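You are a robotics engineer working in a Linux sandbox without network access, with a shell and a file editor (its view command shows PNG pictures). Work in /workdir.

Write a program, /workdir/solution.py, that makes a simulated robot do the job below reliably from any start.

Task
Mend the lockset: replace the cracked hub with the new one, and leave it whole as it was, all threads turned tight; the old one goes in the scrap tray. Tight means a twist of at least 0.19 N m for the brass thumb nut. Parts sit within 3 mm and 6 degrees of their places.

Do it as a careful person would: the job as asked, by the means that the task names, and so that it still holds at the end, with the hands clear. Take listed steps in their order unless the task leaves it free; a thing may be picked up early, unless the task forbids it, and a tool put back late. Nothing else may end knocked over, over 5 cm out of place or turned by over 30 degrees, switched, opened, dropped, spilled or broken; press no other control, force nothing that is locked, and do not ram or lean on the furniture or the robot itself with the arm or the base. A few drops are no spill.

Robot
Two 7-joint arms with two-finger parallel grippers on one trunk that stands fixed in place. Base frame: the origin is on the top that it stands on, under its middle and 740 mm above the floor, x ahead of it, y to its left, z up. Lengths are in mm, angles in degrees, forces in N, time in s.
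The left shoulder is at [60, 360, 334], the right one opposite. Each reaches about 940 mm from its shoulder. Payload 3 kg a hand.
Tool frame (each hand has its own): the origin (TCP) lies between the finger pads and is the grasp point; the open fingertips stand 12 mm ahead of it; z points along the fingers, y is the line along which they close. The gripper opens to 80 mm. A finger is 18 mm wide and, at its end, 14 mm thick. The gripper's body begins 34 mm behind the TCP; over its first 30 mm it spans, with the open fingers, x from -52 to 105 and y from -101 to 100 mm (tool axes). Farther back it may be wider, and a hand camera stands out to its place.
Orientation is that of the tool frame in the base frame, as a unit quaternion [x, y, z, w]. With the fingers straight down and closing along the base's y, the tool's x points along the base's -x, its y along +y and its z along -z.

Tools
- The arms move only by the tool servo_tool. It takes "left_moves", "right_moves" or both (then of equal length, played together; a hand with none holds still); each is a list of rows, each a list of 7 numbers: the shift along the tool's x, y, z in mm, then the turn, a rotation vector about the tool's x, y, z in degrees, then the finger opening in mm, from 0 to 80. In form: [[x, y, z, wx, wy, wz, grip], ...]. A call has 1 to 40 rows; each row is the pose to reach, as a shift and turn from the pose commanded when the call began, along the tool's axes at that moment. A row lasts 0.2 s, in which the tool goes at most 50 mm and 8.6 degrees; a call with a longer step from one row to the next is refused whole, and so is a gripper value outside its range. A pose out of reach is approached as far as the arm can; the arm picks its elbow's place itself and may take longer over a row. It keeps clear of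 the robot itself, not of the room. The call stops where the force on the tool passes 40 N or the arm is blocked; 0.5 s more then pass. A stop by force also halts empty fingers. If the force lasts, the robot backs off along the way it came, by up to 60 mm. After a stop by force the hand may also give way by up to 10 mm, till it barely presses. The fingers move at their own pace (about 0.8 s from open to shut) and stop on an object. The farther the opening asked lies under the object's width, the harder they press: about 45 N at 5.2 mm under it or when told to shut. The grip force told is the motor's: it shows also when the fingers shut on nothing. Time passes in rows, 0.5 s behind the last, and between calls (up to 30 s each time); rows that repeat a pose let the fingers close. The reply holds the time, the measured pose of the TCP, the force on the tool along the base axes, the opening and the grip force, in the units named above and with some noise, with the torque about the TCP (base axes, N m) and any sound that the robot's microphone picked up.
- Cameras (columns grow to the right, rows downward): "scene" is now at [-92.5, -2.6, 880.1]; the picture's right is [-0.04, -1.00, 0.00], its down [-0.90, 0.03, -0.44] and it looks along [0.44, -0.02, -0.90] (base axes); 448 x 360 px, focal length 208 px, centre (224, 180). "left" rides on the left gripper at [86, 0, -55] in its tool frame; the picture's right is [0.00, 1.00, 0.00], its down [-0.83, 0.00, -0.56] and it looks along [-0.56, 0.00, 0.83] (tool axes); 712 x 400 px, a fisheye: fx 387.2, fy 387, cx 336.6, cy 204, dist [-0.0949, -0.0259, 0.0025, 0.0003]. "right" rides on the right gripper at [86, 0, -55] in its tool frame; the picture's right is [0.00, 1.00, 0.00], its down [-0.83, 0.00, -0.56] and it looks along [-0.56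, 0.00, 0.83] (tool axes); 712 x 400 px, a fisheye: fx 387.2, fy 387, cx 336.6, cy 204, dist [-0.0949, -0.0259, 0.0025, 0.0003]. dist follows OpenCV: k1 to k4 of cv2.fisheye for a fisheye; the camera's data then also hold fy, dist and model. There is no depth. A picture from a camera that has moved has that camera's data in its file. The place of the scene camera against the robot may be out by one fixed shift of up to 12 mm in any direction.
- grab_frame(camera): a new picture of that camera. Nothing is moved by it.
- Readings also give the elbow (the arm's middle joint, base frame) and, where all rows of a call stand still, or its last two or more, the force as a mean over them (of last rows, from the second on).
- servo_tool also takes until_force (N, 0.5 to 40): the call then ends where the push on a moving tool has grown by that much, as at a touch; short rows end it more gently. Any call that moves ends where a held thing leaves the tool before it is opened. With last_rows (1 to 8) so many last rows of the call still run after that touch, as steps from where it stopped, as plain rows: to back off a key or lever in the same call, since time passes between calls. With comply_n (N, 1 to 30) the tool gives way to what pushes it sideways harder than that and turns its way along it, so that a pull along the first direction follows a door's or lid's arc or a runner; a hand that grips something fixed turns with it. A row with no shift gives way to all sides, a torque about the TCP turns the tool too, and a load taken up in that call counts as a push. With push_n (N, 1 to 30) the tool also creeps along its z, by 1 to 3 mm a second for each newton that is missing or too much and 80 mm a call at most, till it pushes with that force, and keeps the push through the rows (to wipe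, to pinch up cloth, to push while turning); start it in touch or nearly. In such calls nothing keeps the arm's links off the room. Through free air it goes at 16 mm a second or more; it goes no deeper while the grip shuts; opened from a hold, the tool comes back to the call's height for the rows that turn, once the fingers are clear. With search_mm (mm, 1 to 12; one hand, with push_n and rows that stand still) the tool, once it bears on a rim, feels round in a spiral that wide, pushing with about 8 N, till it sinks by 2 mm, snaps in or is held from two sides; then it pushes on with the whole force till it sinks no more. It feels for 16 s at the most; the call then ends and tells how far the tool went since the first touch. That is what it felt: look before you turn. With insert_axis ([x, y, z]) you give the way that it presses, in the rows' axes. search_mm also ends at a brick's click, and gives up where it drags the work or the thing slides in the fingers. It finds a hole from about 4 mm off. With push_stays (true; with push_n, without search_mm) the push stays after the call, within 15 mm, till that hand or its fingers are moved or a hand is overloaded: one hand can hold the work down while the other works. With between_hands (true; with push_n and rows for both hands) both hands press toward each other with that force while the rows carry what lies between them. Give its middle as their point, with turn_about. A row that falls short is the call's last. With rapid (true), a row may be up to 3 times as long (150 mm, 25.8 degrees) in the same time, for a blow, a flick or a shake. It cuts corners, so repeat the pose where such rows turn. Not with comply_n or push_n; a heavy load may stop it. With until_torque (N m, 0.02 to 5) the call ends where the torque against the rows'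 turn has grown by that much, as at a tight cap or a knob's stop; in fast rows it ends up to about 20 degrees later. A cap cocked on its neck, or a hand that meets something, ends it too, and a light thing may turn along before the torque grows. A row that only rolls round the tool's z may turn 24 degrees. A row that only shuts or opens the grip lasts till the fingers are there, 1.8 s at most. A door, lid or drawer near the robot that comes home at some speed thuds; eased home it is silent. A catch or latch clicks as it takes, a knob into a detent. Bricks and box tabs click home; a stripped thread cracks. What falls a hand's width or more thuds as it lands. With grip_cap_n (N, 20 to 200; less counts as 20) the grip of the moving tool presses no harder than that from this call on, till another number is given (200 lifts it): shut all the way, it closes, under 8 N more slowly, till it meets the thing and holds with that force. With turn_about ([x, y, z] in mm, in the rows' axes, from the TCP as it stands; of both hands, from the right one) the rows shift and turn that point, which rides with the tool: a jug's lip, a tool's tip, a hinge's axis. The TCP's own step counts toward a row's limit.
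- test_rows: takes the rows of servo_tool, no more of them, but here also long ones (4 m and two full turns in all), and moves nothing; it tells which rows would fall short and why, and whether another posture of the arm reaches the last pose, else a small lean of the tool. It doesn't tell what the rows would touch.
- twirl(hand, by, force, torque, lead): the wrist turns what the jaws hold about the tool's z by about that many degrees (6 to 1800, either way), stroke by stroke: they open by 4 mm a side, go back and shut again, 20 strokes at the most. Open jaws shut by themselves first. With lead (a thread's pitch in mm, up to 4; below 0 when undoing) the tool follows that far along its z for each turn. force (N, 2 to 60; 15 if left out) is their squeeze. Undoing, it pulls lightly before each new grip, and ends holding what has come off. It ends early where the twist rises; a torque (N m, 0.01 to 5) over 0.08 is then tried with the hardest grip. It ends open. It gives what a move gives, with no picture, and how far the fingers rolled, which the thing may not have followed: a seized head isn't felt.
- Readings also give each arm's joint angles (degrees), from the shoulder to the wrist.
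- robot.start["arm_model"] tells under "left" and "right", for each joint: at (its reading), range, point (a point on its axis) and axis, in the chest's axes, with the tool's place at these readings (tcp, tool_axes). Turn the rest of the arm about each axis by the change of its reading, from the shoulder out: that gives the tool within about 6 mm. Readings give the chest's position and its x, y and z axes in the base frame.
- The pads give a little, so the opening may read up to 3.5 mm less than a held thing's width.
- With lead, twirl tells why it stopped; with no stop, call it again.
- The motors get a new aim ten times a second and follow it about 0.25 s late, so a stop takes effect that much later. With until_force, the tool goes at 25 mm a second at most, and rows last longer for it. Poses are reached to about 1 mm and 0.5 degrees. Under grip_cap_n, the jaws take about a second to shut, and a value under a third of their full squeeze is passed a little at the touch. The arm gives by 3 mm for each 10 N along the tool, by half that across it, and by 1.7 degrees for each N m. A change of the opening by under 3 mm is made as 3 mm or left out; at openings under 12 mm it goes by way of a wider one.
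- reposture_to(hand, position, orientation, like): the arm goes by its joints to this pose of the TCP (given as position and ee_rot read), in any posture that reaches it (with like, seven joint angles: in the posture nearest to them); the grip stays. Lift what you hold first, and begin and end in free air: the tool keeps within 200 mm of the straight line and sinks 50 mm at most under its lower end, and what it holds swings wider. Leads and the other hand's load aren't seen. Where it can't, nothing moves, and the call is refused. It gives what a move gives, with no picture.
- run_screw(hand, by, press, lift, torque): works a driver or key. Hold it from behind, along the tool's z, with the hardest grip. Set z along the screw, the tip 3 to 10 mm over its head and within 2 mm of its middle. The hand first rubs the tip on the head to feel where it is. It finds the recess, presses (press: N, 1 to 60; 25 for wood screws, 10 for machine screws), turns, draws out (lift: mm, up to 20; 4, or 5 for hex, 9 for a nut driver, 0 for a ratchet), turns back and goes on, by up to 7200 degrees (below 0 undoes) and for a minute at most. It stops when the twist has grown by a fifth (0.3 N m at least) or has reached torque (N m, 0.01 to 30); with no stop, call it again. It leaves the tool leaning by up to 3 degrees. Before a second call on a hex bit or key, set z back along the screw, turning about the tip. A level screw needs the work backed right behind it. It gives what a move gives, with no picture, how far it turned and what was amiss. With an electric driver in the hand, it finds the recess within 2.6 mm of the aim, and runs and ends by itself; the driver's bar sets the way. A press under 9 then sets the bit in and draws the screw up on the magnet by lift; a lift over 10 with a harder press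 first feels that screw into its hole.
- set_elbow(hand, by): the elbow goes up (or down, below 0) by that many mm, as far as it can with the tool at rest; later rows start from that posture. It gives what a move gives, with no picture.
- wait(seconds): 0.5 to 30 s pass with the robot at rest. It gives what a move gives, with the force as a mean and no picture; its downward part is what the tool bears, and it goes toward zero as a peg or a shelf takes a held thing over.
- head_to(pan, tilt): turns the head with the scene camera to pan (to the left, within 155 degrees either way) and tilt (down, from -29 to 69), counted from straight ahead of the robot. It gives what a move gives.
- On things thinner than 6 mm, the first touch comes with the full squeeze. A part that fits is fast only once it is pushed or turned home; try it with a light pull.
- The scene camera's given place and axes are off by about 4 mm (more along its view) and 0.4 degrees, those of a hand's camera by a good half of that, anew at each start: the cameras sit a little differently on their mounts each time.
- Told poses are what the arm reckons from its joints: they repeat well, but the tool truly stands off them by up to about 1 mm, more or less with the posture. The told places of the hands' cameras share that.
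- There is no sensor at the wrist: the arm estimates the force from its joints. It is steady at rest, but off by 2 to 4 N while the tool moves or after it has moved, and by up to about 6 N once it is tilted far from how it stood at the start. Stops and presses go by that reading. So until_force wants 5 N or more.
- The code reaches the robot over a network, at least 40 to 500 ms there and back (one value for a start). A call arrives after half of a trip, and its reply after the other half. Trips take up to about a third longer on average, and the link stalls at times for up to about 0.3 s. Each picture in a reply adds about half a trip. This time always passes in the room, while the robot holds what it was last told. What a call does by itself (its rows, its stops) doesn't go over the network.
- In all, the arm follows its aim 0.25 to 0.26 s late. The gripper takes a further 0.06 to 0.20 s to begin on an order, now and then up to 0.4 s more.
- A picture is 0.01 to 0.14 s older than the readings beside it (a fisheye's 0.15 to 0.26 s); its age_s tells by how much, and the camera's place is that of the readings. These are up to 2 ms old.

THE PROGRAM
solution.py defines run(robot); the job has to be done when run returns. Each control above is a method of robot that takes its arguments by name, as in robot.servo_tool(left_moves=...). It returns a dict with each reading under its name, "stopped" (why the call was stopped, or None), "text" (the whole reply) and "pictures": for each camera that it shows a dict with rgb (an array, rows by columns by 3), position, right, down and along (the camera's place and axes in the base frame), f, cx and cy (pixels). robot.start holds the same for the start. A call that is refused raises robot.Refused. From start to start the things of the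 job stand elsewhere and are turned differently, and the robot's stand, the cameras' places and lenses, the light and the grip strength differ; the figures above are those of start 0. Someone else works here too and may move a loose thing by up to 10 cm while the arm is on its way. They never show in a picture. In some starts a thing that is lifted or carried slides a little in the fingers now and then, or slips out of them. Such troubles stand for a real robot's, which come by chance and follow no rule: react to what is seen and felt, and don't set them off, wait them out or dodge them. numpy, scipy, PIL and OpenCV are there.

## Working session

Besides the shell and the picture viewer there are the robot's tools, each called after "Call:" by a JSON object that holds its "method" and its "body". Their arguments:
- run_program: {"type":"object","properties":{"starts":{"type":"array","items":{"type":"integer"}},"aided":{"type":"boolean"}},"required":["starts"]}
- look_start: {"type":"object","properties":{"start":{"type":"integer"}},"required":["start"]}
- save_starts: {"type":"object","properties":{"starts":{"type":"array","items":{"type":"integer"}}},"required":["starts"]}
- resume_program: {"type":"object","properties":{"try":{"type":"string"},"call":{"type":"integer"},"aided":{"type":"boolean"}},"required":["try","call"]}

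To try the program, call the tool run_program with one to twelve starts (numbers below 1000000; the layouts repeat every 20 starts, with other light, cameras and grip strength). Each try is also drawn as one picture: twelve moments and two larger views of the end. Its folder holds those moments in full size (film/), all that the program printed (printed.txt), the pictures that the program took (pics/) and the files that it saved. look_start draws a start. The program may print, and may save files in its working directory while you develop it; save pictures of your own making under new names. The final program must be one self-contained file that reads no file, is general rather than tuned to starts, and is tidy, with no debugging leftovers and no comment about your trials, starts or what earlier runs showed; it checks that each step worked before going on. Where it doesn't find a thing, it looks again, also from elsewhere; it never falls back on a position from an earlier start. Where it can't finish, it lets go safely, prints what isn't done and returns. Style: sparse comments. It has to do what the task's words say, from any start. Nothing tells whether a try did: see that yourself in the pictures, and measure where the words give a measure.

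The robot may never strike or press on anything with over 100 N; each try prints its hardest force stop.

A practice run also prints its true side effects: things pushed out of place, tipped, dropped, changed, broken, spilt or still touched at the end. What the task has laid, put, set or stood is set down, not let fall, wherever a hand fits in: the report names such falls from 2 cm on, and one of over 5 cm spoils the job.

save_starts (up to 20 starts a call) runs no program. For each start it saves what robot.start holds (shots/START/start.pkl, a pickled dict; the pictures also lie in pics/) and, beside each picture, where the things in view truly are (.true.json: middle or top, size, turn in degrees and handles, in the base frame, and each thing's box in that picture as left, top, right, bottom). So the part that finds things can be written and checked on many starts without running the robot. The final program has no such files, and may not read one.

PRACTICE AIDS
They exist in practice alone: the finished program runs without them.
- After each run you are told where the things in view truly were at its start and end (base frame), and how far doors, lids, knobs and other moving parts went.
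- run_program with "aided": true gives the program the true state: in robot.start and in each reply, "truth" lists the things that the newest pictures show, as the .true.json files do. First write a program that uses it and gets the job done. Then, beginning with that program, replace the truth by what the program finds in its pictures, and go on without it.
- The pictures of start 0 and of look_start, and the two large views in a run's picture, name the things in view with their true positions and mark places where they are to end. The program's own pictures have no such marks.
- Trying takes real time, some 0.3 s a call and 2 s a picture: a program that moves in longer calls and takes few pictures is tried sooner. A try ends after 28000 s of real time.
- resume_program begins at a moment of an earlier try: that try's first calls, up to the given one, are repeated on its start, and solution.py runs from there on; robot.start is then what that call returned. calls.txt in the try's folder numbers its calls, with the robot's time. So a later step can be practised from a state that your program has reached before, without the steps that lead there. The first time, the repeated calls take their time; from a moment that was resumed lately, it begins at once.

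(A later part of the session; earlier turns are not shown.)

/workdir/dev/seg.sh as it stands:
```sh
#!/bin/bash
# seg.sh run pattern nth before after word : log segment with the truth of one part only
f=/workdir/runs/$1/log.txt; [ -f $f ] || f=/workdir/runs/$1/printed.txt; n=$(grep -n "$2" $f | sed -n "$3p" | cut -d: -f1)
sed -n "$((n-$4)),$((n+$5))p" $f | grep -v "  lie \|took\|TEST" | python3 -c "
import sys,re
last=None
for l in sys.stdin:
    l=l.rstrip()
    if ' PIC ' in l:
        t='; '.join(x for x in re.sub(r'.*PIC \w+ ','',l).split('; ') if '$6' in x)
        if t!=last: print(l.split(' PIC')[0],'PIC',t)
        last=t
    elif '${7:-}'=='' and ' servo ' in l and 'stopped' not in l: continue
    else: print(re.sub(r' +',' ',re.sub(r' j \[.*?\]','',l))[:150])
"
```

Call:
{"method": "run_program", "body": {"starts": [32,33,34,35,36,37,38,39,40,41], "aided": true}}

```text
start 32: the program ran to its end; ended at 797 s after 382 calls; force stops 0; side effects: none; picture: runs/030_start32/film.png
truly, at the start (base frame, mm): new hub middle [297.0, -13.0, 31.0], turned 9.0 degrees; lock cover middle [375.0, 120.0, 49.0], turned -90.0 degrees; knob rose middle [375.0, 88.0, 49.0], turned -90.0 degrees; porcelain door knob middle [375.0, 88.0, 64.0], turned -90.0 degrees; brass thumb nut middle [339.0, 181.0, 50.0], turned -90.0 degrees; brass thumb nut middle [411.0, 59.0, 50.0], turned -90.0 degrees; scrap tray top [455.0, -195.0, 16.0], turned -90.0 degrees; lock leaflet middle [655.0, 120.0, 133.0], turned -90.0 degrees; scrap tray middle [455.0, -195.0, 23.0], turned -90.0 degrees; wax tin middle [940.0, 360.0, 175.0], turned 90.0 degrees; lock case middle [375.0, 128.0, 34.0], turned -90.0 degrees; lock work board middle [375.0, 120.0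, 24.0], turned -90.0 degrees; wax pad middle [930.0, 520.0, 175.0]; drop cloth middle [478.0, -440.0, 25.0], its own corners [[558.0, -537.0, 7.0], [511.0, -443.0, 1.0], [560.0, -362.0, 40.0], [396.0, -436.0, 3.0]], 16% lying open
truly, at the end (base frame, mm): lock cover middle [376.0, 120.0, 48.0], turned -90.0 degrees; knob rose middle [375.0, 87.0, 49.0], turned -90.0 degrees; porcelain door knob middle [375.0, 88.0, 64.0], turned -90.0 degrees; brass thumb nut middle [340.0, 180.0, 50.0], turned -86.0 degrees; brass thumb nut middle [412.0, 58.0, 50.0], turned -118.0 degrees; cracked hub middle [457.0, -194.0, 35.0], turned -90.0 degrees; scrap tray top [455.0, -195.0, 16.0], turned -90.0 degrees; drop cloth middle [478.0, -440.0, 25.0], its own corners [[558.0, -537.0, 7.0], [511.0, -443.0, 1.0], [560.0, -362.0, 40.0], [396.0, -436.0, 3.0]], 16% lying open; filler spreader middle [881.0, -407.0, 169.0], turned 95.0 degrees; scrap tray middle [455.0, -195.0, 23.0], turned -90.0 degrees
The lock is mended.

start 33: the program ran to its end; ended at 879 s after 392 calls; force stops 0; side effects: none; picture: runs/030_start33/film.png
truly, at the start (base frame, mm): new hub middle [217.0, 26.0, 31.0], turned 102.0 degrees; lock cover middle [325.0, 170.0, 49.0], turned -90.0 degrees; knob rose middle [325.0, 138.0, 49.0], turned -90.0 degrees; porcelain door knob middle [325.0, 138.0, 64.0], turned -90.0 degrees; brass thumb nut middle [289.0, 231.0, 50.0], turned -90.0 degrees; brass thumb nut middle [361.0, 109.0, 50.0], turned -90.0 degrees; scrap tray top [405.0, -145.0, 16.0], turned -90.0 degrees; paint brush middle [952.0, -32.0, 167.0], turned 170.0 degrees; filler spreader middle [831.0, -357.0, 169.0], turned 95.0 degrees; lock leaflet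 middle [605.0, 170.0, 133.0], turned -90.0 degrees; wax tin middle [890.0, 410.0, 175.0], turned 90.0 degrees; mud pan middle [1000.0, -350.0, 190.0], turned 90.0 degrees; scrap tray middle [405.0, -145.0, 23.0], turned -90.0 degrees; wax pad middle [880.0, 570.0, 175.0]
truly, at the end (base frame, mm): lock cover middle [324.0, 172.0, 48.0], turned -90.0 degrees; knob rose middle [324.0, 139.0, 49.0], turned -90.0 degrees; porcelain door knob middle [324.0, 139.0, 64.0], turned -89.0 degrees; brass thumb nut middle [288.0, 232.0, 50.0], turned -44.0 degrees; brass thumb nut middle [360.0, 110.0, 50.0], turned -80.0 degrees; cracked hub middle [406.0, -145.0, 35.0], turned -90.0 degrees; scrap tray top [405.0, -145.0, 16.0], turned -90.0 degrees; drop cloth middle [428.0, -390.0, 25.0], its own corners [[508.0, -487.0, 7.0], [461.0, -393.0, 1.0], [510.0, -312.0, 40.0], [346.0, -386.0, 3.0]], 16% lying open; filler spreader middle [831.0, -357.0, 169.0], turned 95.0 degrees; lock leaflet middle [605.0, 170.0, 133.0], turned -90.0 degrees; wax pad middle [880.0, 570.0, 175.0]
The lock is mended.

start 34: the program ran to its end; ended at 927 s after 412 calls; force stops 0; side effects: none; picture: runs/030_start34/film.png
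truly, at the start (base frame, mm): new hub middle [390.0, -91.0, 31.0], turned 124.0 degrees; lock cover middle [325.0, 120.0, 49.0], turned -90.0 degrees; knob rose middle [325.0, 88.0, 49.0], turned -90.0 degrees; porcelain door knob middle [325.0, 88.0, 64.0], turned -90.0 degrees; brass thumb nut middle [289.0, 181.0, 50.0], turned -90.0 degrees; brass thumb nut middle [361.0, 59.0, 50.0], turned -90.0 degrees; scrap tray top [405.0, -195.0, 16.0], turned -90.0 degrees; lock leaflet middle [605.0, 120.0, 133.0], turned -90.0 degrees; scrap tray middle [405.0, -195.0, 23.0], turned -90.0 degrees; lock case middle [325.0, 128.0, 34.0], turned -90.0 degrees; lock work board middle [325.0, 120.0, 24.0], turned -90.0 degrees; wax tin middle [890.0, 360.0, 175.0], turned 90.0 degrees; drop cloth middle [428.0, -440.0, 25.0], its own corners [[508.0, -537.0, 7.0], [461.0, -443.0, 1.0], [510.0, -362.0, 40.0], [346.0, -436.0, 3.0]], 16% lying open
truly, at the end (base frame, mm): lock cover middle [324.0, 121.0, 48.0], turned -89.0 degrees; knob rose middle [324.0, 89.0, 49.0], turned -91.0 degrees; porcelain door knob middle [324.0, 89.0, 64.0], turned -90.0 degrees; brass thumb nut middle [288.0, 181.0, 50.0], turned -91.0 degrees; brass thumb nut middle [360.0, 59.0, 50.0], turned -120.0 degrees; cracked hub middle [404.0, -195.0, 35.0], turned -89.0 degrees; scrap tray top [404.0, -195.0, 16.0], turned -90.0 degrees; drop cloth middle [428.0, -440.0, 25.0], its own corners [[508.0, -537.0, 7.0], [461.0, -443.0, 1.0], [510.0, -362.0, 40.0], [346.0, -436.0, 3.0]], 16% lying open; filler spreader middle [831.0, -407.0, 169.0], turned 95.0 degrees; small spray bottle middle [840.0, 700.0, 272.0], turned 90.0 degrees; wax pad middle [880.0, 520.0, 175.0]; scrap tray middle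 [404.0, -195.0, 23.0], turned -90.0 degrees
Trying again: the fingers did not get at the rose.
The lock is mended.

start 35: the program ran to its end; ended at 719 s after 387 calls; force stops 0; side effects: none; picture: runs/030_start35/film.png
truly, at the start (base frame, mm): new hub middle [334.0, 1.0, 31.0], turned 47.0 degrees; lock cover middle [375.0, 170.0, 49.0], turned -90.0 degrees; knob rose middle [375.0, 138.0, 49.0], turned -90.0 degrees; porcelain door knob middle [375.0, 138.0, 64.0], turned -90.0 degrees; brass thumb nut middle [339.0, 231.0, 50.0], turned -90.0 degrees; brass thumb nut middle [411.0, 109.0, 50.0], turned -90.0 degrees; scrap tray top [455.0, -145.0, 16.0], turned -90.0 degrees; lock leaflet middle [664.0, 148.0, 133.0], turned -90.0 degrees; scrap tray middle [455.0, -145.0, 23.0], turned -90.0 degrees; wax tin middle [940.0, 410.0, 175.0], turned 90.0 degrees; lock case middle [375.0, 178.0, 34.0], turned -90.0 degrees; lock work board middle [375.0, 170.0, 24.0], turned -90.0 degrees; wax pad middle [930.0, 570.0, 175.0]; drop cloth middle [478.0, -390.0, 25.0], its own corners [[558.0, -487.0, 7.0], [511.0, -393.0, 1.0], [560.0, -312.0, 40.0], [396.0, -386.0, 3.0]], 16% lying open; paint brush middle [1002.0, -32.0, 167.0], turned 170.0 degrees
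truly, at the end (base frame, mm): lock cover middle [374.0, 170.0, 48.0], turned -90.0 degrees; knob rose middle [376.0, 138.0, 49.0], turned -90.0 degrees; porcelain door knob middle [375.0, 138.0, 64.0], turned -89.0 degrees; brass thumb nut middle [338.0, 230.0, 50.0], turned -74.0 degrees; brass thumb nut middle [411.0, 108.0, 50.0], turned -104.0 degrees; cracked hub middle [457.0, -145.0, 35.0], turned -90.0 degrees; scrap tray top [456.0, -145.0, 16.0], turned -90.0 degrees; drop cloth middle [478.0, -390.0, 25.0], its own corners [[558.0, -487.0, 7.0], [511.0, -393.0, 1.0], [560.0, -312.0, 40.0], [396.0, -386.0, 3.0]], 16% lying open
The lock is mended.

start 36: the program ran to its end; ended at 908 s after 421 calls; force stops 0; side effects: none; picture: runs/030_start36/film.png
truly, at the start (base frame, mm): new hub middle [284.0, 3.0, 31.0], turned -95.0 degrees; lock cover middle [325.0, 120.0, 49.0], turned -90.0 degrees; knob rose middle [325.0, 88.0, 49.0], turned -90.0 degrees; porcelain door knob middle [325.0, 88.0, 64.0], turned -90.0 degrees; brass thumb nut middle [289.0, 181.0, 50.0], turned -90.0 degrees; brass thumb nut middle [361.0, 59.0, 50.0], turned -90.0 degrees; scrap tray top [363.0, -144.0, 16.0], turned 106.0 degrees; paint brush middle [952.0, -82.0, 167.0], turned 170.0 degrees; filler spreader middle [831.0, -407.0, 169.0], turned 95.0 degrees; lock leaflet middle [613.0, 80.0, 133.0], turned -90.0 degrees; lock case middle [325.0, 128.0, 34.0], turned -90.0 degrees; lock work board middle [325.0, 120.0, 24.0], turned -90.0 degrees; mud pan middle [1000.0, -400.0, 190.0], turned 90.0 degrees
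truly, at the end (base frame, mm): lock cover middle [326.0, 120.0, 48.0], turned -90.0 degrees; knob rose middle [326.0, 88.0, 49.0], turned -91.0 degrees; porcelain door knob middle [326.0, 87.0, 64.0], turned -90.0 degrees; brass thumb nut middle [290.0, 181.0, 50.0], turned -6.0 degrees; brass thumb nut middle [362.0, 59.0, 50.0], turned -91.0 degrees; cracked hub middle [365.0, -144.0, 35.0], turned -90.0 degrees; scrap tray top [364.0, -144.0, 16.0], turned 106.0 degrees; drop cloth middle [428.0, -440.0, 25.0], its own corners [[508.0, -537.0, 7.0], [461.0, -443.0, 1.0], [510.0, -362.0, 40.0], [346.0, -436.0, 3.0]], 16% lying open; filler spreader middle [831.0, -407.0, 169.0], turned 95.0 degrees; small spray bottle middle [840.0, 700.0, 272.0], turned 90.0 degrees; wax pad middle [880.0, 520.0, 175.0]
Trying again: the nut is not where it was.
The lock is mended.

start 37: the program ran to its end; ended at 832 s after 389 calls; force stops 0; side effects: none; picture: runs/030_start37/film.png
truly, at the start (base frame, mm): new hub middle [292.0, 6.0, 31.0], turned -118.0 degrees; lock cover middle [375.0, 120.0, 49.0], turned -90.0 degrees; knob rose middle [375.0, 88.0, 49.0], turned -90.0 degrees; porcelain door knob middle [375.0, 88.0, 64.0], turned -90.0 degrees; brass thumb nut middle [339.0, 181.0, 50.0], turned -90.0 degrees; brass thumb nut middle [411.0, 59.0, 50.0], turned -90.0 degrees; scrap tray top [350.0, -123.0, 16.0], turned -30.0 degrees; lock leaflet middle [658.0, 88.0, 133.0], turned -90.0 degrees; lock case middle [375.0, 128.0, 34.0], turned -90.0 degrees; lock work board middle [375.0, 120.0, 24.0], turned -90.0 degrees; scrap tray middle [350.0, -123.0, 23.0], turned -30.0 degrees; paint brush middle [1002.0, -82.0, 167.0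], turned 170.0 degrees; filler spreader middle [881.0, -407.0, 169.0], turned 95.0 degrees; drop cloth middle [478.0, -440.0, 25.0], its own corners [[558.0, -537.0, 7.0], [511.0, -443.0, 1.0], [560.0, -362.0, 40.0], [396.0, -436.0, 3.0]], 16% lying open
truly, at the end (base frame, mm): lock cover middle [377.0, 120.0, 48.0], turned -90.0 degrees; knob rose middle [376.0, 87.0, 49.0], turned -90.0 degrees; porcelain door knob middle [376.0, 88.0, 64.0], turned -90.0 degrees; brass thumb nut middle [340.0, 180.0, 50.0], turned -88.0 degrees; brass thumb nut middle [412.0, 58.0, 50.0], turned -102.0 degrees; cracked hub middle [349.0, -123.0, 35.0], turned -91.0 degrees; scrap tray top [350.0, -123.0, 16.0], turned -30.0 degrees; drop cloth middle [478.0, -440.0, 25.0], its own corners [[558.0, -537.0, 7.0], [511.0, -443.0, 1.0], [560.0, -362.0, 40.0], [396.0, -436.0, 3.0]], 16% lying open; filler spreader middle [881.0, -407.0, 169.0], turned 95.0 degrees
The lock is mended.

start 38: the program ran to its end; ended at 1134 s after 527 calls; force stops 0; side effects: none; picture: runs/030_start38/film.png
truly, at the start (base frame, mm): new hub middle [338.0, -62.0, 31.0], turned 71.0 degrees; lock cover middle [375.0, 120.0, 49.0], turned -90.0 degrees; knob rose middle [375.0, 88.0, 49.0], turned -90.0 degrees; porcelain door knob middle [375.0, 88.0, 64.0], turned -90.0 degrees; brass thumb nut middle [339.0, 181.0, 50.0], turned -90.0 degrees; brass thumb nut middle [411.0, 59.0, 50.0], turned -90.0 degrees; scrap tray top [458.0, -92.0, 16.0], turned -142.0 degrees; lock leaflet middle [658.0, 112.0, 133.0], turned -91.0 degrees; lock case middle [375.0, 128.0, 34.0], turned -90.0 degrees; lock work board middle [375.0, 120.0, 24.0], turned -90.0 degrees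; filler spreader middle [881.0, -407.0, 169.0], turned 95.0 degrees; scrap tray middle [458.0, -92.0, 23.0], turned -142.0 degrees; paint brush middle [1002.0, -82.0, 167.0], turned 170.0 degrees; drop cloth middle [478.0, -440.0, 25.0], its own corners [[558.0, -537.0, 7.0], [511.0, -443.0, 1.0], [560.0, -362.0, 40.0], [396.0, -436.0, 3.0]], 16% lying open; wax tin middle [940.0, 360.0, 175.0], turned 90.0 degrees
truly, at the end (base frame, mm): lock cover middle [373.0, 121.0, 48.0], turned -90.0 degrees; knob rose middle [373.0, 89.0, 49.0], turned -105.0 degrees; porcelain door knob middle [374.0, 88.0, 64.0], turned -84.0 degrees; brass thumb nut middle [338.0, 181.0, 50.0], turned -90.0 degrees; brass thumb nut middle [410.0, 59.0, 50.0], turned -123.0 degrees; cracked hub middle [459.0, -92.0, 35.0], turned -89.0 degrees; scrap tray top [459.0, -91.0, 16.0], turned -142.0 degrees; drop cloth middle [478.0, -440.0, 25.0], its own corners [[558.0, -537.0, 7.0], [511.0, -443.0, 1.0], [560.0, -362.0, 40.0], [396.0, -436.0, 3.0]], 16% lying open; filler spreader middle [881.0, -407.0, 169.0], turned 95.0 degrees; small spray bottle trigger middle [890.0, 669.0, 340.0], turned to -0.0 degrees (shut 0.0, open 20.0)
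truly, parts that move: small spray bottle trigger turns from 0 (shut) to 20 (open) degrees: -0 at the start, -0 to -0 on the way, -0 at the end
Trying again: the knob slipped out of the fingers.
Trying again: the lever slipped out of the fingers.
Trying again: the fingers did not get at the lever.
The lock is mended.

start 39: the program ran to its end; ended at 731 s after 390 calls; force stops 0; side effects: none; picture: runs/030_start39/film.png
truly, at the start (base frame, mm): new hub middle [342.0, -9.0, 31.0], turned -3.0 degrees; lock cover middle [375.0, 120.0, 49.0], turned -90.0 degrees; knob rose middle [375.0, 88.0, 49.0], turned -90.0 degrees; porcelain door knob middle [375.0, 88.0, 64.0], turned -90.0 degrees; brass thumb nut middle [339.0, 181.0, 50.0], turned -90.0 degrees; brass thumb nut middle [411.0, 59.0, 50.0], turned -90.0 degrees; scrap tray top [426.0, -149.0, 16.0], turned -137.0 degrees; lock leaflet middle [655.0, 120.0, 133.0], turned -90.0 degrees; lock case middle [375.0, 128.0, 34.0], turned -90.0 degrees; lock work board middle [375.0, 120.0, 24.0], turned -90.0 degrees; scrap tray middle [426.0, -149.0, 23.0], turned -137.0 degrees; paint brush middle [1002.0, -82.0, 167.0], turned 170.0 degrees; filler spreader middle [881.0, -407.0, 169.0], turned 95.0 degrees
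truly, at the end (base frame, mm): lock cover middle [375.0, 121.0, 48.0], turned -90.0 degrees; knob rose middle [375.0, 88.0, 49.0], turned -90.0 degrees; porcelain door knob middle [375.0, 88.0, 64.0], turned -90.0 degrees; brass thumb nut middle [338.0, 180.0, 50.0], turned -88.0 degrees; brass thumb nut middle [411.0, 59.0, 50.0], turned -105.0 degrees; cracked hub middle [425.0, -149.0, 35.0], turned -90.0 degrees; scrap tray top [426.0, -149.0, 16.0], turned -137.0 degrees; drop cloth middle [478.0, -440.0, 25.0], its own corners [[558.0, -537.0, 7.0], [511.0, -443.0, 1.0], [560.0, -362.0, 40.0], [396.0, -436.0, 3.0]], 16% lying open; filler spreader middle [881.0, -407.0, 169.0], turned 95.0 degrees
truly, parts that move: small spray bottle trigger turns from 0 (shut) to 20 (open) degrees: -0 at the start, -0 to -0 on the way, -0 at the end
The lock is mended.

start 40: the program ran to its end; ended at 899 s after 405 calls; force stops 0; side effects: none; picture: runs/030_start40/film.png
truly, at the start (base frame, mm): new hub middle [225.0, 23.0, 31.0], turned -175.0 degrees; lock cover middle [325.0, 170.0, 49.0], turned -90.0 degrees; knob rose middle [325.0, 138.0, 49.0], turned -90.0 degrees; porcelain door knob middle [325.0, 138.0, 64.0], turned -90.0 degrees; brass thumb nut middle [289.0, 231.0, 50.0], turned -90.0 degrees; brass thumb nut middle [361.0, 109.0, 50.0], turned -90.0 degrees; scrap tray top [405.0, -145.0, 16.0], turned -90.0 degrees; lock leaflet middle [605.0, 170.0, 133.0], turned -90.0 degrees; lock case middle [325.0, 179.0, 34.0], turned -90.0 degrees; lock work board middle [325.0, 170.0, 24.0], turned -90.0 degrees; scrap tray middle [405.0, -145.0, 23.0], turned -90.0 degrees; paint brush middle [952.0, -32.0, 167.0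], turned 170.0 degrees
truly, at the end (base frame, mm): lock cover middle [326.0, 172.0, 48.0], turned -90.0 degrees; knob rose middle [326.0, 139.0, 49.0], turned -90.0 degrees; porcelain door knob middle [326.0, 139.0, 64.0], turned -91.0 degrees; brass thumb nut middle [290.0, 232.0, 50.0], turned -70.0 degrees; brass thumb nut middle [361.0, 109.0, 50.0], turned -95.0 degrees; cracked hub middle [406.0, -145.0, 35.0], turned -90.0 degrees; scrap tray top [405.0, -145.0, 16.0], turned -90.0 degrees; drop cloth middle [429.0, -389.0, 25.0], its own corners [[508.0, -486.0, 7.0], [461.0, -392.0, 1.0], [510.0, -312.0, 40.0], [346.0, -386.0, 3.0]], 16% lying open; filler spreader middle [831.0, -357.0, 169.0], turned 95.0 degrees; lock leaflet middle [605.0, 170.0, 133.0], turned -90.0 degrees; wax pad middle [880.0, 570.0, 175.0]; wax tin middle [890.0, 410.0, 175.0], turned 90.0 degrees
Trying again: the nut has slid in the fingers.
The lock is mended.

start 41: the program ran to its end; ended at 1339 s after 520 calls; force stops 0; side effects: none; picture: runs/030_start41/film.png
truly, at the start (base frame, mm): new hub middle [346.0, 214.0, 31.0], turned 4.0 degrees; lock cover middle [375.0, 70.0, 49.0], turned -90.0 degrees; knob rose middle [375.0, 38.0, 49.0], turned -90.0 degrees; porcelain door knob middle [375.0, 38.0, 64.0], turned -90.0 degrees; brass thumb nut middle [339.0, 131.0, 50.0], turned -90.0 degrees; brass thumb nut middle [411.0, 9.0, 50.0], turned -90.0 degrees; scrap tray top [372.0, -228.0, 16.0], turned 41.0 degrees; lock leaflet middle [655.0, 70.0, 133.0], turned -90.0 degrees; paint brush middle [1002.0, -132.0, 167.0], turned 170.0 degrees; scrap tray middle [372.0, -228.0, 23.0], turned 41.0 degrees; wax tin middle [940.0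, 310.0, 175.0], turned 90.0 degrees; filler spreader middle [881.0, -457.0, 169.0], turned 95.0 degrees; wax pad middle [930.0, 470.0, 175.0]
truly, at the end (base frame, mm): lock cover middle [375.0, 71.0, 48.0], turned -90.0 degrees; knob rose middle [376.0, 39.0, 49.0], turned -90.0 degrees; porcelain door knob middle [375.0, 38.0, 64.0], turned -95.0 degrees; brass thumb nut middle [340.0, 132.0, 50.0], turned -93.0 degrees; brass thumb nut middle [410.0, 9.0, 50.0], turned -126.0 degrees; cracked hub middle [373.0, -228.0, 35.0], turned -90.0 degrees; scrap tray top [373.0, -227.0, 16.0], turned 41.0 degrees; drop cloth middle [478.0, -490.0, 25.0], its own corners [[558.0, -587.0, 7.0], [511.0, -493.0, 1.0], [560.0, -412.0, 40.0], [396.0, -486.0, 3.0]], 16% lying open; scrap tray middle [373.0, -227.0, 23.0], turned 41.0 degrees; filler spreader middle [881.0, -457.0, 169.0], turned 95.0 degrees; small spray bottle middle [890.0, 650.0, 272.0], turned 90.0 degrees
Trying again: the lever slipped out of the fingers.
Trying again: the cracked hub is not in the tray.
The lock is mended.
```

```bash
cd /workdir; for s in 34 36 38 40 41; do echo "#### $s"; grep -n "Trying" runs/030_start$s/log.txt; done; grep -H "\* hold" runs/030*/log.txt | sed 's/runs\/030_start//; s/\/log.txt:  \* hold//' | sort -k2,2 -s | cut -c1-130
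```

```text
#### 34
481:Trying again: the fingers did not get at the rose.
#### 36
392:Trying again: the nut is not where it was.
#### 38
39:Trying again: the knob slipped out of the fingers.
340:Trying again: the lever slipped out of the fingers.
371:Trying again: the fingers did not get at the lever.
#### 40
345:Trying again: the nut has slid in the fingers.
#### 41
496:Trying again: the lever slipped out of the fingers.
570:Trying again: the cracked hub is not in the tray.
32 cover [-0.14  1.02  0.    0.05  0.    0.  ] 0.75 [-0.06  1.   -0.11  0.02  0.   -0.14] 0.78 2.89
33 cover [ 0.34 -0.15  0.   -0.13  0.    0.  ] 0.75 [ 0.33 -0.11  0.12 -0.11  0.   -0.4 ] 0.79 1.01
34 cover [ 0.02 -0.18  0.    0.01  0.    0.  ] 0.72 [-0.13 -0.16  0.15  0.15  0.   -0.17] 0.74 0.64
35 cover [-0.3   1.15  0.   -0.06  0.    0.  ] 0.58 [ -0.     1.22   0.07 359.98  -0.    -0.83] 0.74 3.6
36 cover [-0.11 -0.27  0.   -0.39  0.    0.  ] 0.69 [ 0.61 -0.34 -0.42  0.14  0.    0.22] 0.72 1.44
37 cover [ 0.37  0.76  0.   -0.25  0.    0.  ] 0.78 [ 0.48  0.74 -0.18 -0.23 -0.    0.02] 0.8 2.1
38 cover [-0.25 -0.57  0.   -0.25  0.    0.  ] 0.73 [-0.15 -0.59 -0.09 -0.15 -0.   -0.31] 0.75 1.93
39 cover [ 0.56  0.19  0.   -0.05  0.    0.  ] 0.63 [  0.53   0.28   0.08 359.97  -0.     0.03] 0.71 1.49
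40 cover [ 0.01  0.19  0.   -0.11  0.    0.  ] 0.74 [-0.11  0.25  0.17 -0.1   0.   -0.  ] 0.74 0.77
41 cover [ 0.15 -0.58  0.   -0.27  0.    0.  ] 0.71 [   0.32   -0.63   -0.07 -360.2     0.     -0.36] 0.72 2.14
32 knob [-0.08  0.85  0.    0.    0.    0.  ] 0.56 [ 4.17  0.45 -6.7   0.    0.    1.83] 0.62 3.35
32 knob [0.42 1.4  0.   0.   0.   0.  ] 0.86 [ 2.17  1.35 -2.85  0.    0.    0.57] 0.81 4.82
33 knob [ 0.08 -0.45  0.    0.    0.    0.  ] 0.81 [ 0.86 -0.4  -1.25  0.    0.    0.18] 0.83 1.44
33 knob [0.08 0.16 0.   0.   0.   0.  ] 0.75 [ 0.25  0.04 -0.57  0.    0.    0.36] 0.93 0.38
34 knob [0.19 0.24 0.   0.   0.   0.  ] 0.71 [ 4.4   0.12 -5.72  0.    0.    0.37] 0.74 2.24
34 knob [-0.22  0.35  0.    0.    0.    0.  ] 0.76 [-0.38  0.37 -0.96  0.    0.    0.78] 0.81 2.05
35 knob [-0.8   1.02  0.    0.    0.    0.  ] 0.64 [-0.12  0.94 -0.06  0.    0.   -0.58] 0.8 3.25
35 knob [0.11 1.23 0.   0.   0.   0.  ] 0.75 [-0.13  1.24 -0.58  0.    0.    0.61] 0.85 3.89
36 knob [0.48 0.   0.   0.   0.   0.  ] 0.83 [ 1.2   0.01 -1.13  0.    0.    0.21] 0.84 1.09
36 knob [-0.15  0.04  0.    0.    0.    0.  ] 0.77 [ 0.18 -0.   -0.63  0.    0.    0.19] 0.81 0.54
37 knob [0.69 0.24 0.   0.   0.   0.  ] 0.61 [ 5.17 -0.07 -6.12  0.    0.    0.88] 0.69 2.72
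37 knob [-0.29  0.94  0.    0.    0.    0.  ] 0.84 [ 0.26  1.04 -1.18  0.    0.    0.43] 0.85 3.39
38 knob [ 1.11 -1.06  0.    0.    0.    0.  ] 0.61 [ 0.18 -1.07  1.15  0.    0.    0.13] 0.65 4.53
39 knob [0.07 0.23 0.   0.   0.   0.  ] 0.82 [ 0.27  0.27 -0.4   0.    0.    0.13] 0.83 0.91
39 knob [-0.07  0.74  0.    0.    0.    0.  ] 0.74 [ 0.2   0.77 -1.22  0.    0.    0.64] 0.81 2.72
40 knob [0.87 0.24 0.   0.   0.   0.  ] 0.64 [ 1.54  0.18 -0.13  0.    0.   -0.52] 0.84 2.59
40 knob [0.28 0.66 0.   0.   0.   0.  ] 0.77 [ 0.4   0.59 -1.01  0.    0.    0.69] 0.85 1.93
41 knob [-0.73 -1.3   0.    0.    0.    0.  ] 0.83 [ 0.44 -1.29 -1.58  0.    0.    0.19] 0.86 4.6
41 knob [ 0.38 -0.66  0.    0.    0.    0.  ] 0.58 [ 4.32 -0.37 -5.9   0.    0.    1.42] 0.7 2.62
32 lever [-0.51  0.37  0.    0.17  0.    0.  ] 0.53 [ 2.42  0.1  -1.98 -0.64 -0.   -1.69] 0.91 3.18
33 lever [-0.02  0.23  0.   -0.74  0.    0.  ] 0.48 [-2.3   0.53  0.57 -0.24  0.    2.03] 0.8 2.65
34 lever [ 0.19  0.99  0.   -0.12  0.    0.  ] 0.73 [ 6.64  1.02 -3.31  1.11  0.   -0.37] 0.77 7.48
35 lever [-0.05  0.1   0.   -0.13  0.    0.  ] 0.52 [ 7.92  0.64 -4.2   0.1   0.   -5.51] 0.8 3.8
36 lever [-0.22 -0.22  0.    0.41  0.    0.  ] 0.54 [ 1.92 -0.4  -1.9  -0.02  0.    0.29] 0.86 2.5
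37 lever [-0.46  0.58  0.   -0.1   0.    0.  ] 0.54 [ 0.99  0.47 -1.43 -0.36  0.   -0.43] 0.93 3.53
38 lever [-0.6   0.04  0.   -0.31  0.    0.  ] 0.57 [ 3.53  0.41 -2.37 -0.61  0.   -4.69] 0.87 6.18
39 lever [0.27 0.73 0.   0.07 0.   0.  ] 0.74 [ 6.22  0.44 -3.65 -0.46  0.    0.55] 0.8 6.57
40 lever [-0.    0.01  0.   -0.13  0.    0.  ] 0.52 [-2.67 -0.43  0.87 -0.22  0.    2.2 ] 0.86 1.75
41 lever [-0.39  0.05  0.   -0.29  0.    0.  ] 0.73 [ 7.35  0.11 -3.93  0.32  0.   -4.31] 0.89 2.7
32 new hub [-0.66 -0.17  0.   -1.05  0.    0.  ] 0.67 [-1.59 -0.15  1.19 -1.18  0.   -1.2 ] 0.75 1.43
33 new hub [ 0.27  0.92  0.   -0.24  0.    0.  ] 0.86 [-0.42  0.9   0.51 -0.23  0.   -0.11] 0.88 3.05
34 new hub [-0.94  0.75  0.   -0.1   0.    0.  ] 0.61 [ 0.37  0.92 -1.49  0.06  0.    5.57] 0.65 3.78
35 new hub [-0.74  0.14  0.   -1.48  0.    0.  ] 0.72 [ 1.66  0.15 -2.05 -0.52  0.    1.19] 0.7 1.83
36 new hub [ 0.46 -0.53  0.   -0.86  0.    0.  ] 0.72 [ 1.83 -0.65 -0.71  0.9   0.   -0.12] 0.72 2.9
37 new hub [-0.31  0.26  0.   -0.85  0.    0.  ] 0.74 [-1.2   0.27  0.82 -1.06  0.   -0.62] 0.82 1.28
38 new hub [ 0.51  0.42  0.   -0.13  0.    0.  ] 0.86 [ 0.97  0.47 -0.42 -0.01  0.    0.2 ] 0.87 1.94
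39 new hub [ 0.84  0.61  0.   -0.03  0.    0.  ] 0.58 [ 1.43  0.46 -1.47 -1.35  0.    5.59] 0.71 3.85
40 new hub [-0.48 -0.2   0.   -0.04  0.    0.  ] 0.79 [ 2.53 -0.16 -1.11  0.56  0.   -1.8 ] 0.77 1.65
41 new hub [ 1.15  0.07  0.   -1.2   0.    0.  ] 0.8 [ 2.33  0.09 -0.1   0.98  0.   -1.34] 0.82 3.35
32 nut [-0.16  0.16  0.    0.    0.    0.  ] 0.99 [ 0.91  0.17 -0.65  0.    0.   -0.82] 0.99 0.84
32 nut [ 0.78 -0.26  0.    0.    0.    0.  ] 0.95 [ 0.84 -0.26  0.05  0.    0.   -0.51] 0.96 1.9
33 nut [1.14 0.6  0.   0.   0.   0.  ] 0.86 [ 1.27  0.54  0.14  0.    0.   -1.05] 0.97 3.17
33 nut [-0.25  0.71  0.    0.    0.    0.  ] 0.89 [ 1.54  0.7  -1.24  0.    0.   -1.11] 0.94 2.85
34 nut [0.94 0.62 0.   0.   0.   0.  ] 0.95 [ 2.37  0.62 -0.76  0.    0.   -1.59] 0.99 3.05
34 nut [0.43 0.74 0.   0.   0.   0.  ] 0.88 [ 1.84  0.75 -0.94  0.    0.   -0.86] 0.9 2.98
35 nut [ 0.34 -0.2   0.    0.    0.    0.  ] 0.97 [ 0.5  -0.21 -0.01  0.    0.   -0.59] 0.99 1.06
35 nut [-1.    0.18  0.    0.    0.    0.  ] 0.94 [ 0.47  0.2  -0.85  0.    0.   -1.26] 0.94 2.39
36 nut [-0.07 -0.68  0.    0.    0.    0.  ] 0.89 [ 1.12 -0.72 -0.72  0.    0.   -1.24] 0.95 2.81
36 nut [-0.15 -0.63  0.    0.    0.    0.  ] 0.84 [ 1.38 -0.67 -0.97  0.    0.   -1.25] 0.94 2.61
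37 nut [-0.05  0.38  0.    0.    0.    0.  ] 0.97 [ 1.59  0.37 -0.98  0.    0.   -1.28] 0.98 1.48
37 nut [-0.08  0.16  0.    0.    0.    0.  ] 0.94 [ 0.95  0.18 -0.6   0.    0.   -0.83] 0.99 0.75
38 nut [0.17 0.29 0.   0.   0.   0.  ] 0.94 [ 1.45  0.27 -0.78  0.    0.   -0.9 ] 0.98 1.06
38 nut [0.25 0.44 0.   0.   0.   0.  ] 0.93 [ 2.11  0.48 -0.97  0.    0.   -2.77] 0.95 1.95
39 nut [0.44 0.71 0.   0.   0.   0.  ] 0.93 [ 1.9   0.66 -0.79  0.    0.   -1.71] 0.94 2.61
39 nut [-0.09  0.4   0.    0.    0.    0.  ] 0.91 [ 2.06  0.38 -1.23  0.    0.   -2.37] 0.94 1.67
40 nut [-0.12 -0.22  0.    0.    0.    0.  ] 0.19 [ 0.57 -0.41 -3.62  0.    0.   -0.23] 0.98 9.7
40 nut [ 0.4  -0.43  0.    0.    0.    0.  ] 0.96 [ 0.92 -0.43 -0.34  0.    0.   -0.29] 0.97 1.83
40 nut [-0.11 -0.82  0.    0.    0.    0.  ] 0.87 [ 0.15 -0.86 -0.32  0.    0.    0.63] 0.94 3.35
41 nut [-0.06 -0.12  0.    0.    0.    0.  ] 0.94 [ 0.93 -0.07 -0.49  0.    0.   -1.25] 0.99 0.54
41 nut [ 0.54 -0.2   0.    0.    0.    0.  ] 0.97 [ 0.93 -0.2  -0.21  0.    0.   -0.36] 0.98 1.33
32 rose [-0.13  0.02  0.    0.    0.    0.  ] 0.99 [ 0.34  0.04 -0.47  0.    0.    0.08] 1.0 0.67
33 rose [-0.54  0.91  0.    0.    0.    0.  ] 0.54 [ 0.14  1.07 -0.94  0.    0.    0.7 ] 0.98 4.29
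34 rose [0.12 0.63 0.   0.   0.   0.  ] 0.71 [ 0.83  0.72 -0.71  0.    0.    0.08] 0.96 2.7
35 rose [-0.13  0.4   0.    0.    0.    0.  ] 0.89 [ 0.62  0.49 -0.62  0.    0.   -0.26] 0.96 1.86
36 rose [-0.39 -0.45  0.    0.    0.    0.  ] 0.92 [ 0.26 -0.48 -0.62  0.    0.    0.05] 0.96 2.06
37 rose [-0.18  0.25  0.    0.    0.    0.  ] 0.91 [ 0.56  0.34 -0.65  0.    0.   -0.14] 0.99 1.41
38 rose [0.5  0.46 0.   0.   0.   0.  ] 0.81 [ 1.18  0.43 -0.67  0.    0.    0.3 ] 0.99 1.8
39 rose [0.5  0.63 0.   0.   0.   0.  ] 0.74 [ 0.86  0.65 -0.55  0.    0.    0.55] 0.92 2.43
40 rose [-0.11 -1.14  0.    0.    0.    0.  ] 0.97 [ 0.26 -1.15 -0.31  0.    0.   -0.04] 0.98 4.25
41 rose [ 0.15 -0.16  0.    0.    0.    0.  ] 0.99 [ 0.35 -0.16 -0.24  0.    0.    0.43] 1.0 0.72
```

```bash
cd /workdir; echo 34; dev/seg.sh 030_start34 "Trying" 1 16 14 rose 1; echo; echo 41; dev/seg.sh 030_start41 "Trying" 2 30 60 hub
```

```text
34
[339] PIC rose [323, -8, 18] -90 0
[340] 768s r servo 15 [286.6 182.4 85.4 140. -0. 0. ] F [-1.1, -0.4, 1.1] w 32.8 0.1
 * gauge [286.49 181.4 42.97 0.04 0. 0. ] 0.91
=== STEP 16 fit ['rose'] after call 341
[342] 771s r servo 9 [323.1 89. 85.3 89.9 -0.2 0. ] F [0.3, -0.7, 2.1] w 32.8 0.2
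 * measure hub [322.58 89.21 16. 0.5 0. 0. ] [-0.3 -0.15 0. 0.46 0. 0. ] 0.61
[344] 774s r servo 5 [322.9 -6.5 85. 90.5 0.1 -0.1] F [-0.5, 0.4, 2.9] w 57.8 0.1
 * measure rose [322.07 -7.56 12. 0.21 0. 0. ] [-0.84 -0.92 0. 0. 0. 0. ] 0.75
[346] 776s r servo 1 [321.8 -7.3 84.8 89.9 -0.1 -0.1] F [0.4, 0.6, 3.2] w 57.8 0.1
[347] 777s r servo 1 [322. -7.6 45.6 90.5 0.1 0.4] F [-1.8, -0.3, 3.3] w 57.8 0.0
[348] 778s r servo 1 [322.1 -7.6 43.5 89.9 0.1 -0.1] F [-1.5, -0.9, 3.2] w 57.8 0.1
[349] 780s r servo 4 {'until_force': 10} [322.4 -7.6 25.8 90. 0.1 -0.1] F [-1.5, -0.2, 1.7] w 57.8 0.1
[350] 781s r servo 1 [322.3 -7.7 25.9 90. 0.1 -0.1] F [-1.5, -0.2, 1.7] w 0.0 37.1
Trying again: the fingers did not get at the rose.
[351] 782s r servo 1 [322.3 -7.7 25.8 90. 0.1 -0.1] F [-1.5, -0.2, 1.6] w 10.0 0.0
[352] 784s r servo 3 [322.5 -7.6 85.1 90. 0.1 -0.2] F [-1.2, 1.3, 1.9] w 10.0 0.0
[353] 786s r servo 3 [322.2 -7.5 84.7 90. -0. -0.2] F [-1.7, 1.5, 1.6] w 80.0 0.2
[354] PIC rose [402, -12, 18] -91 0
[355] 790s r servo 9 [321.5 -8. 85.4 35.2 -0.1 -0. ] F [-0.3, 1.0, 2.3] w 80.0 0.1
[357] 794s r servo 16 [321.6 -7. 84.8 144.8 -0.1 0. ] F [-0.1, -1.3, 1.9] w 80.0 0.2

41
 * inspect lever [470.59 96.09 11.17 0.07 -1.22 2.16] 0.8
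=== STEP 8 scrap [] after call 243
[245] PIC hub [346, 214, 31] 4 0; hub [375, 39, 35] -90 0
 * tray [ 371.95 -226.14 16. 40.82 0. 0. ]
 * measure cracked hub [374.16 39.31 16. -0.06 0. 0. ] [-0.41 0.83 0. 0.08 0. 0. ] 0.75
[256] 790s r servo 17 {'until_force': 9} [ 373.7 -225.2 56.3 90.1 0.1 0.4] F [2.9, -0.2, -0.9] w 18.3 45.9 stopped in row 9 (right hand): the force on
 * touch [1.75 0.65 4. 0.22 0.08 0.4 ]
[260] PIC hub [346, 214, 31] 4 0; hub [374, -226, 35] -90 0
 * measure cracked hub [ 373.13 -229.33 20. 2.79 0.08 0.4 ] [-0.31 -3.89 0. 2.71 0. 0. ] 0.61
 * tray [ 371.96 -225.96 16. 41.63 0. 0. ]
Trying again: the cracked hub is not in the tray.
 * inspect cracked hub [ 373.3 -225.2 16.42 -0.05 1.01 0.1 ] 0.64
 * fetch right [ 373.35 -225.73 51.42 89.95 0. 0. ] 18.5 34.5
 * down [439.01 214.64 47.08 89.86 -1.01 0. ] board
[279] 856s r servo 18 {'until_force': 9} [438.5 214.9 47.4 89.8 -0.9 -0.1] F [3.1, -0.4, 0.5] w 18.3 46.3 stopped in row 14 (right hand): the force on
 * touch [-0.51 0.26 0.32 -0.02 0.12 -0.08]
[283] PIC hub [346, 214, 31] 4 0; hub [439, 213, 31] -90 0
```

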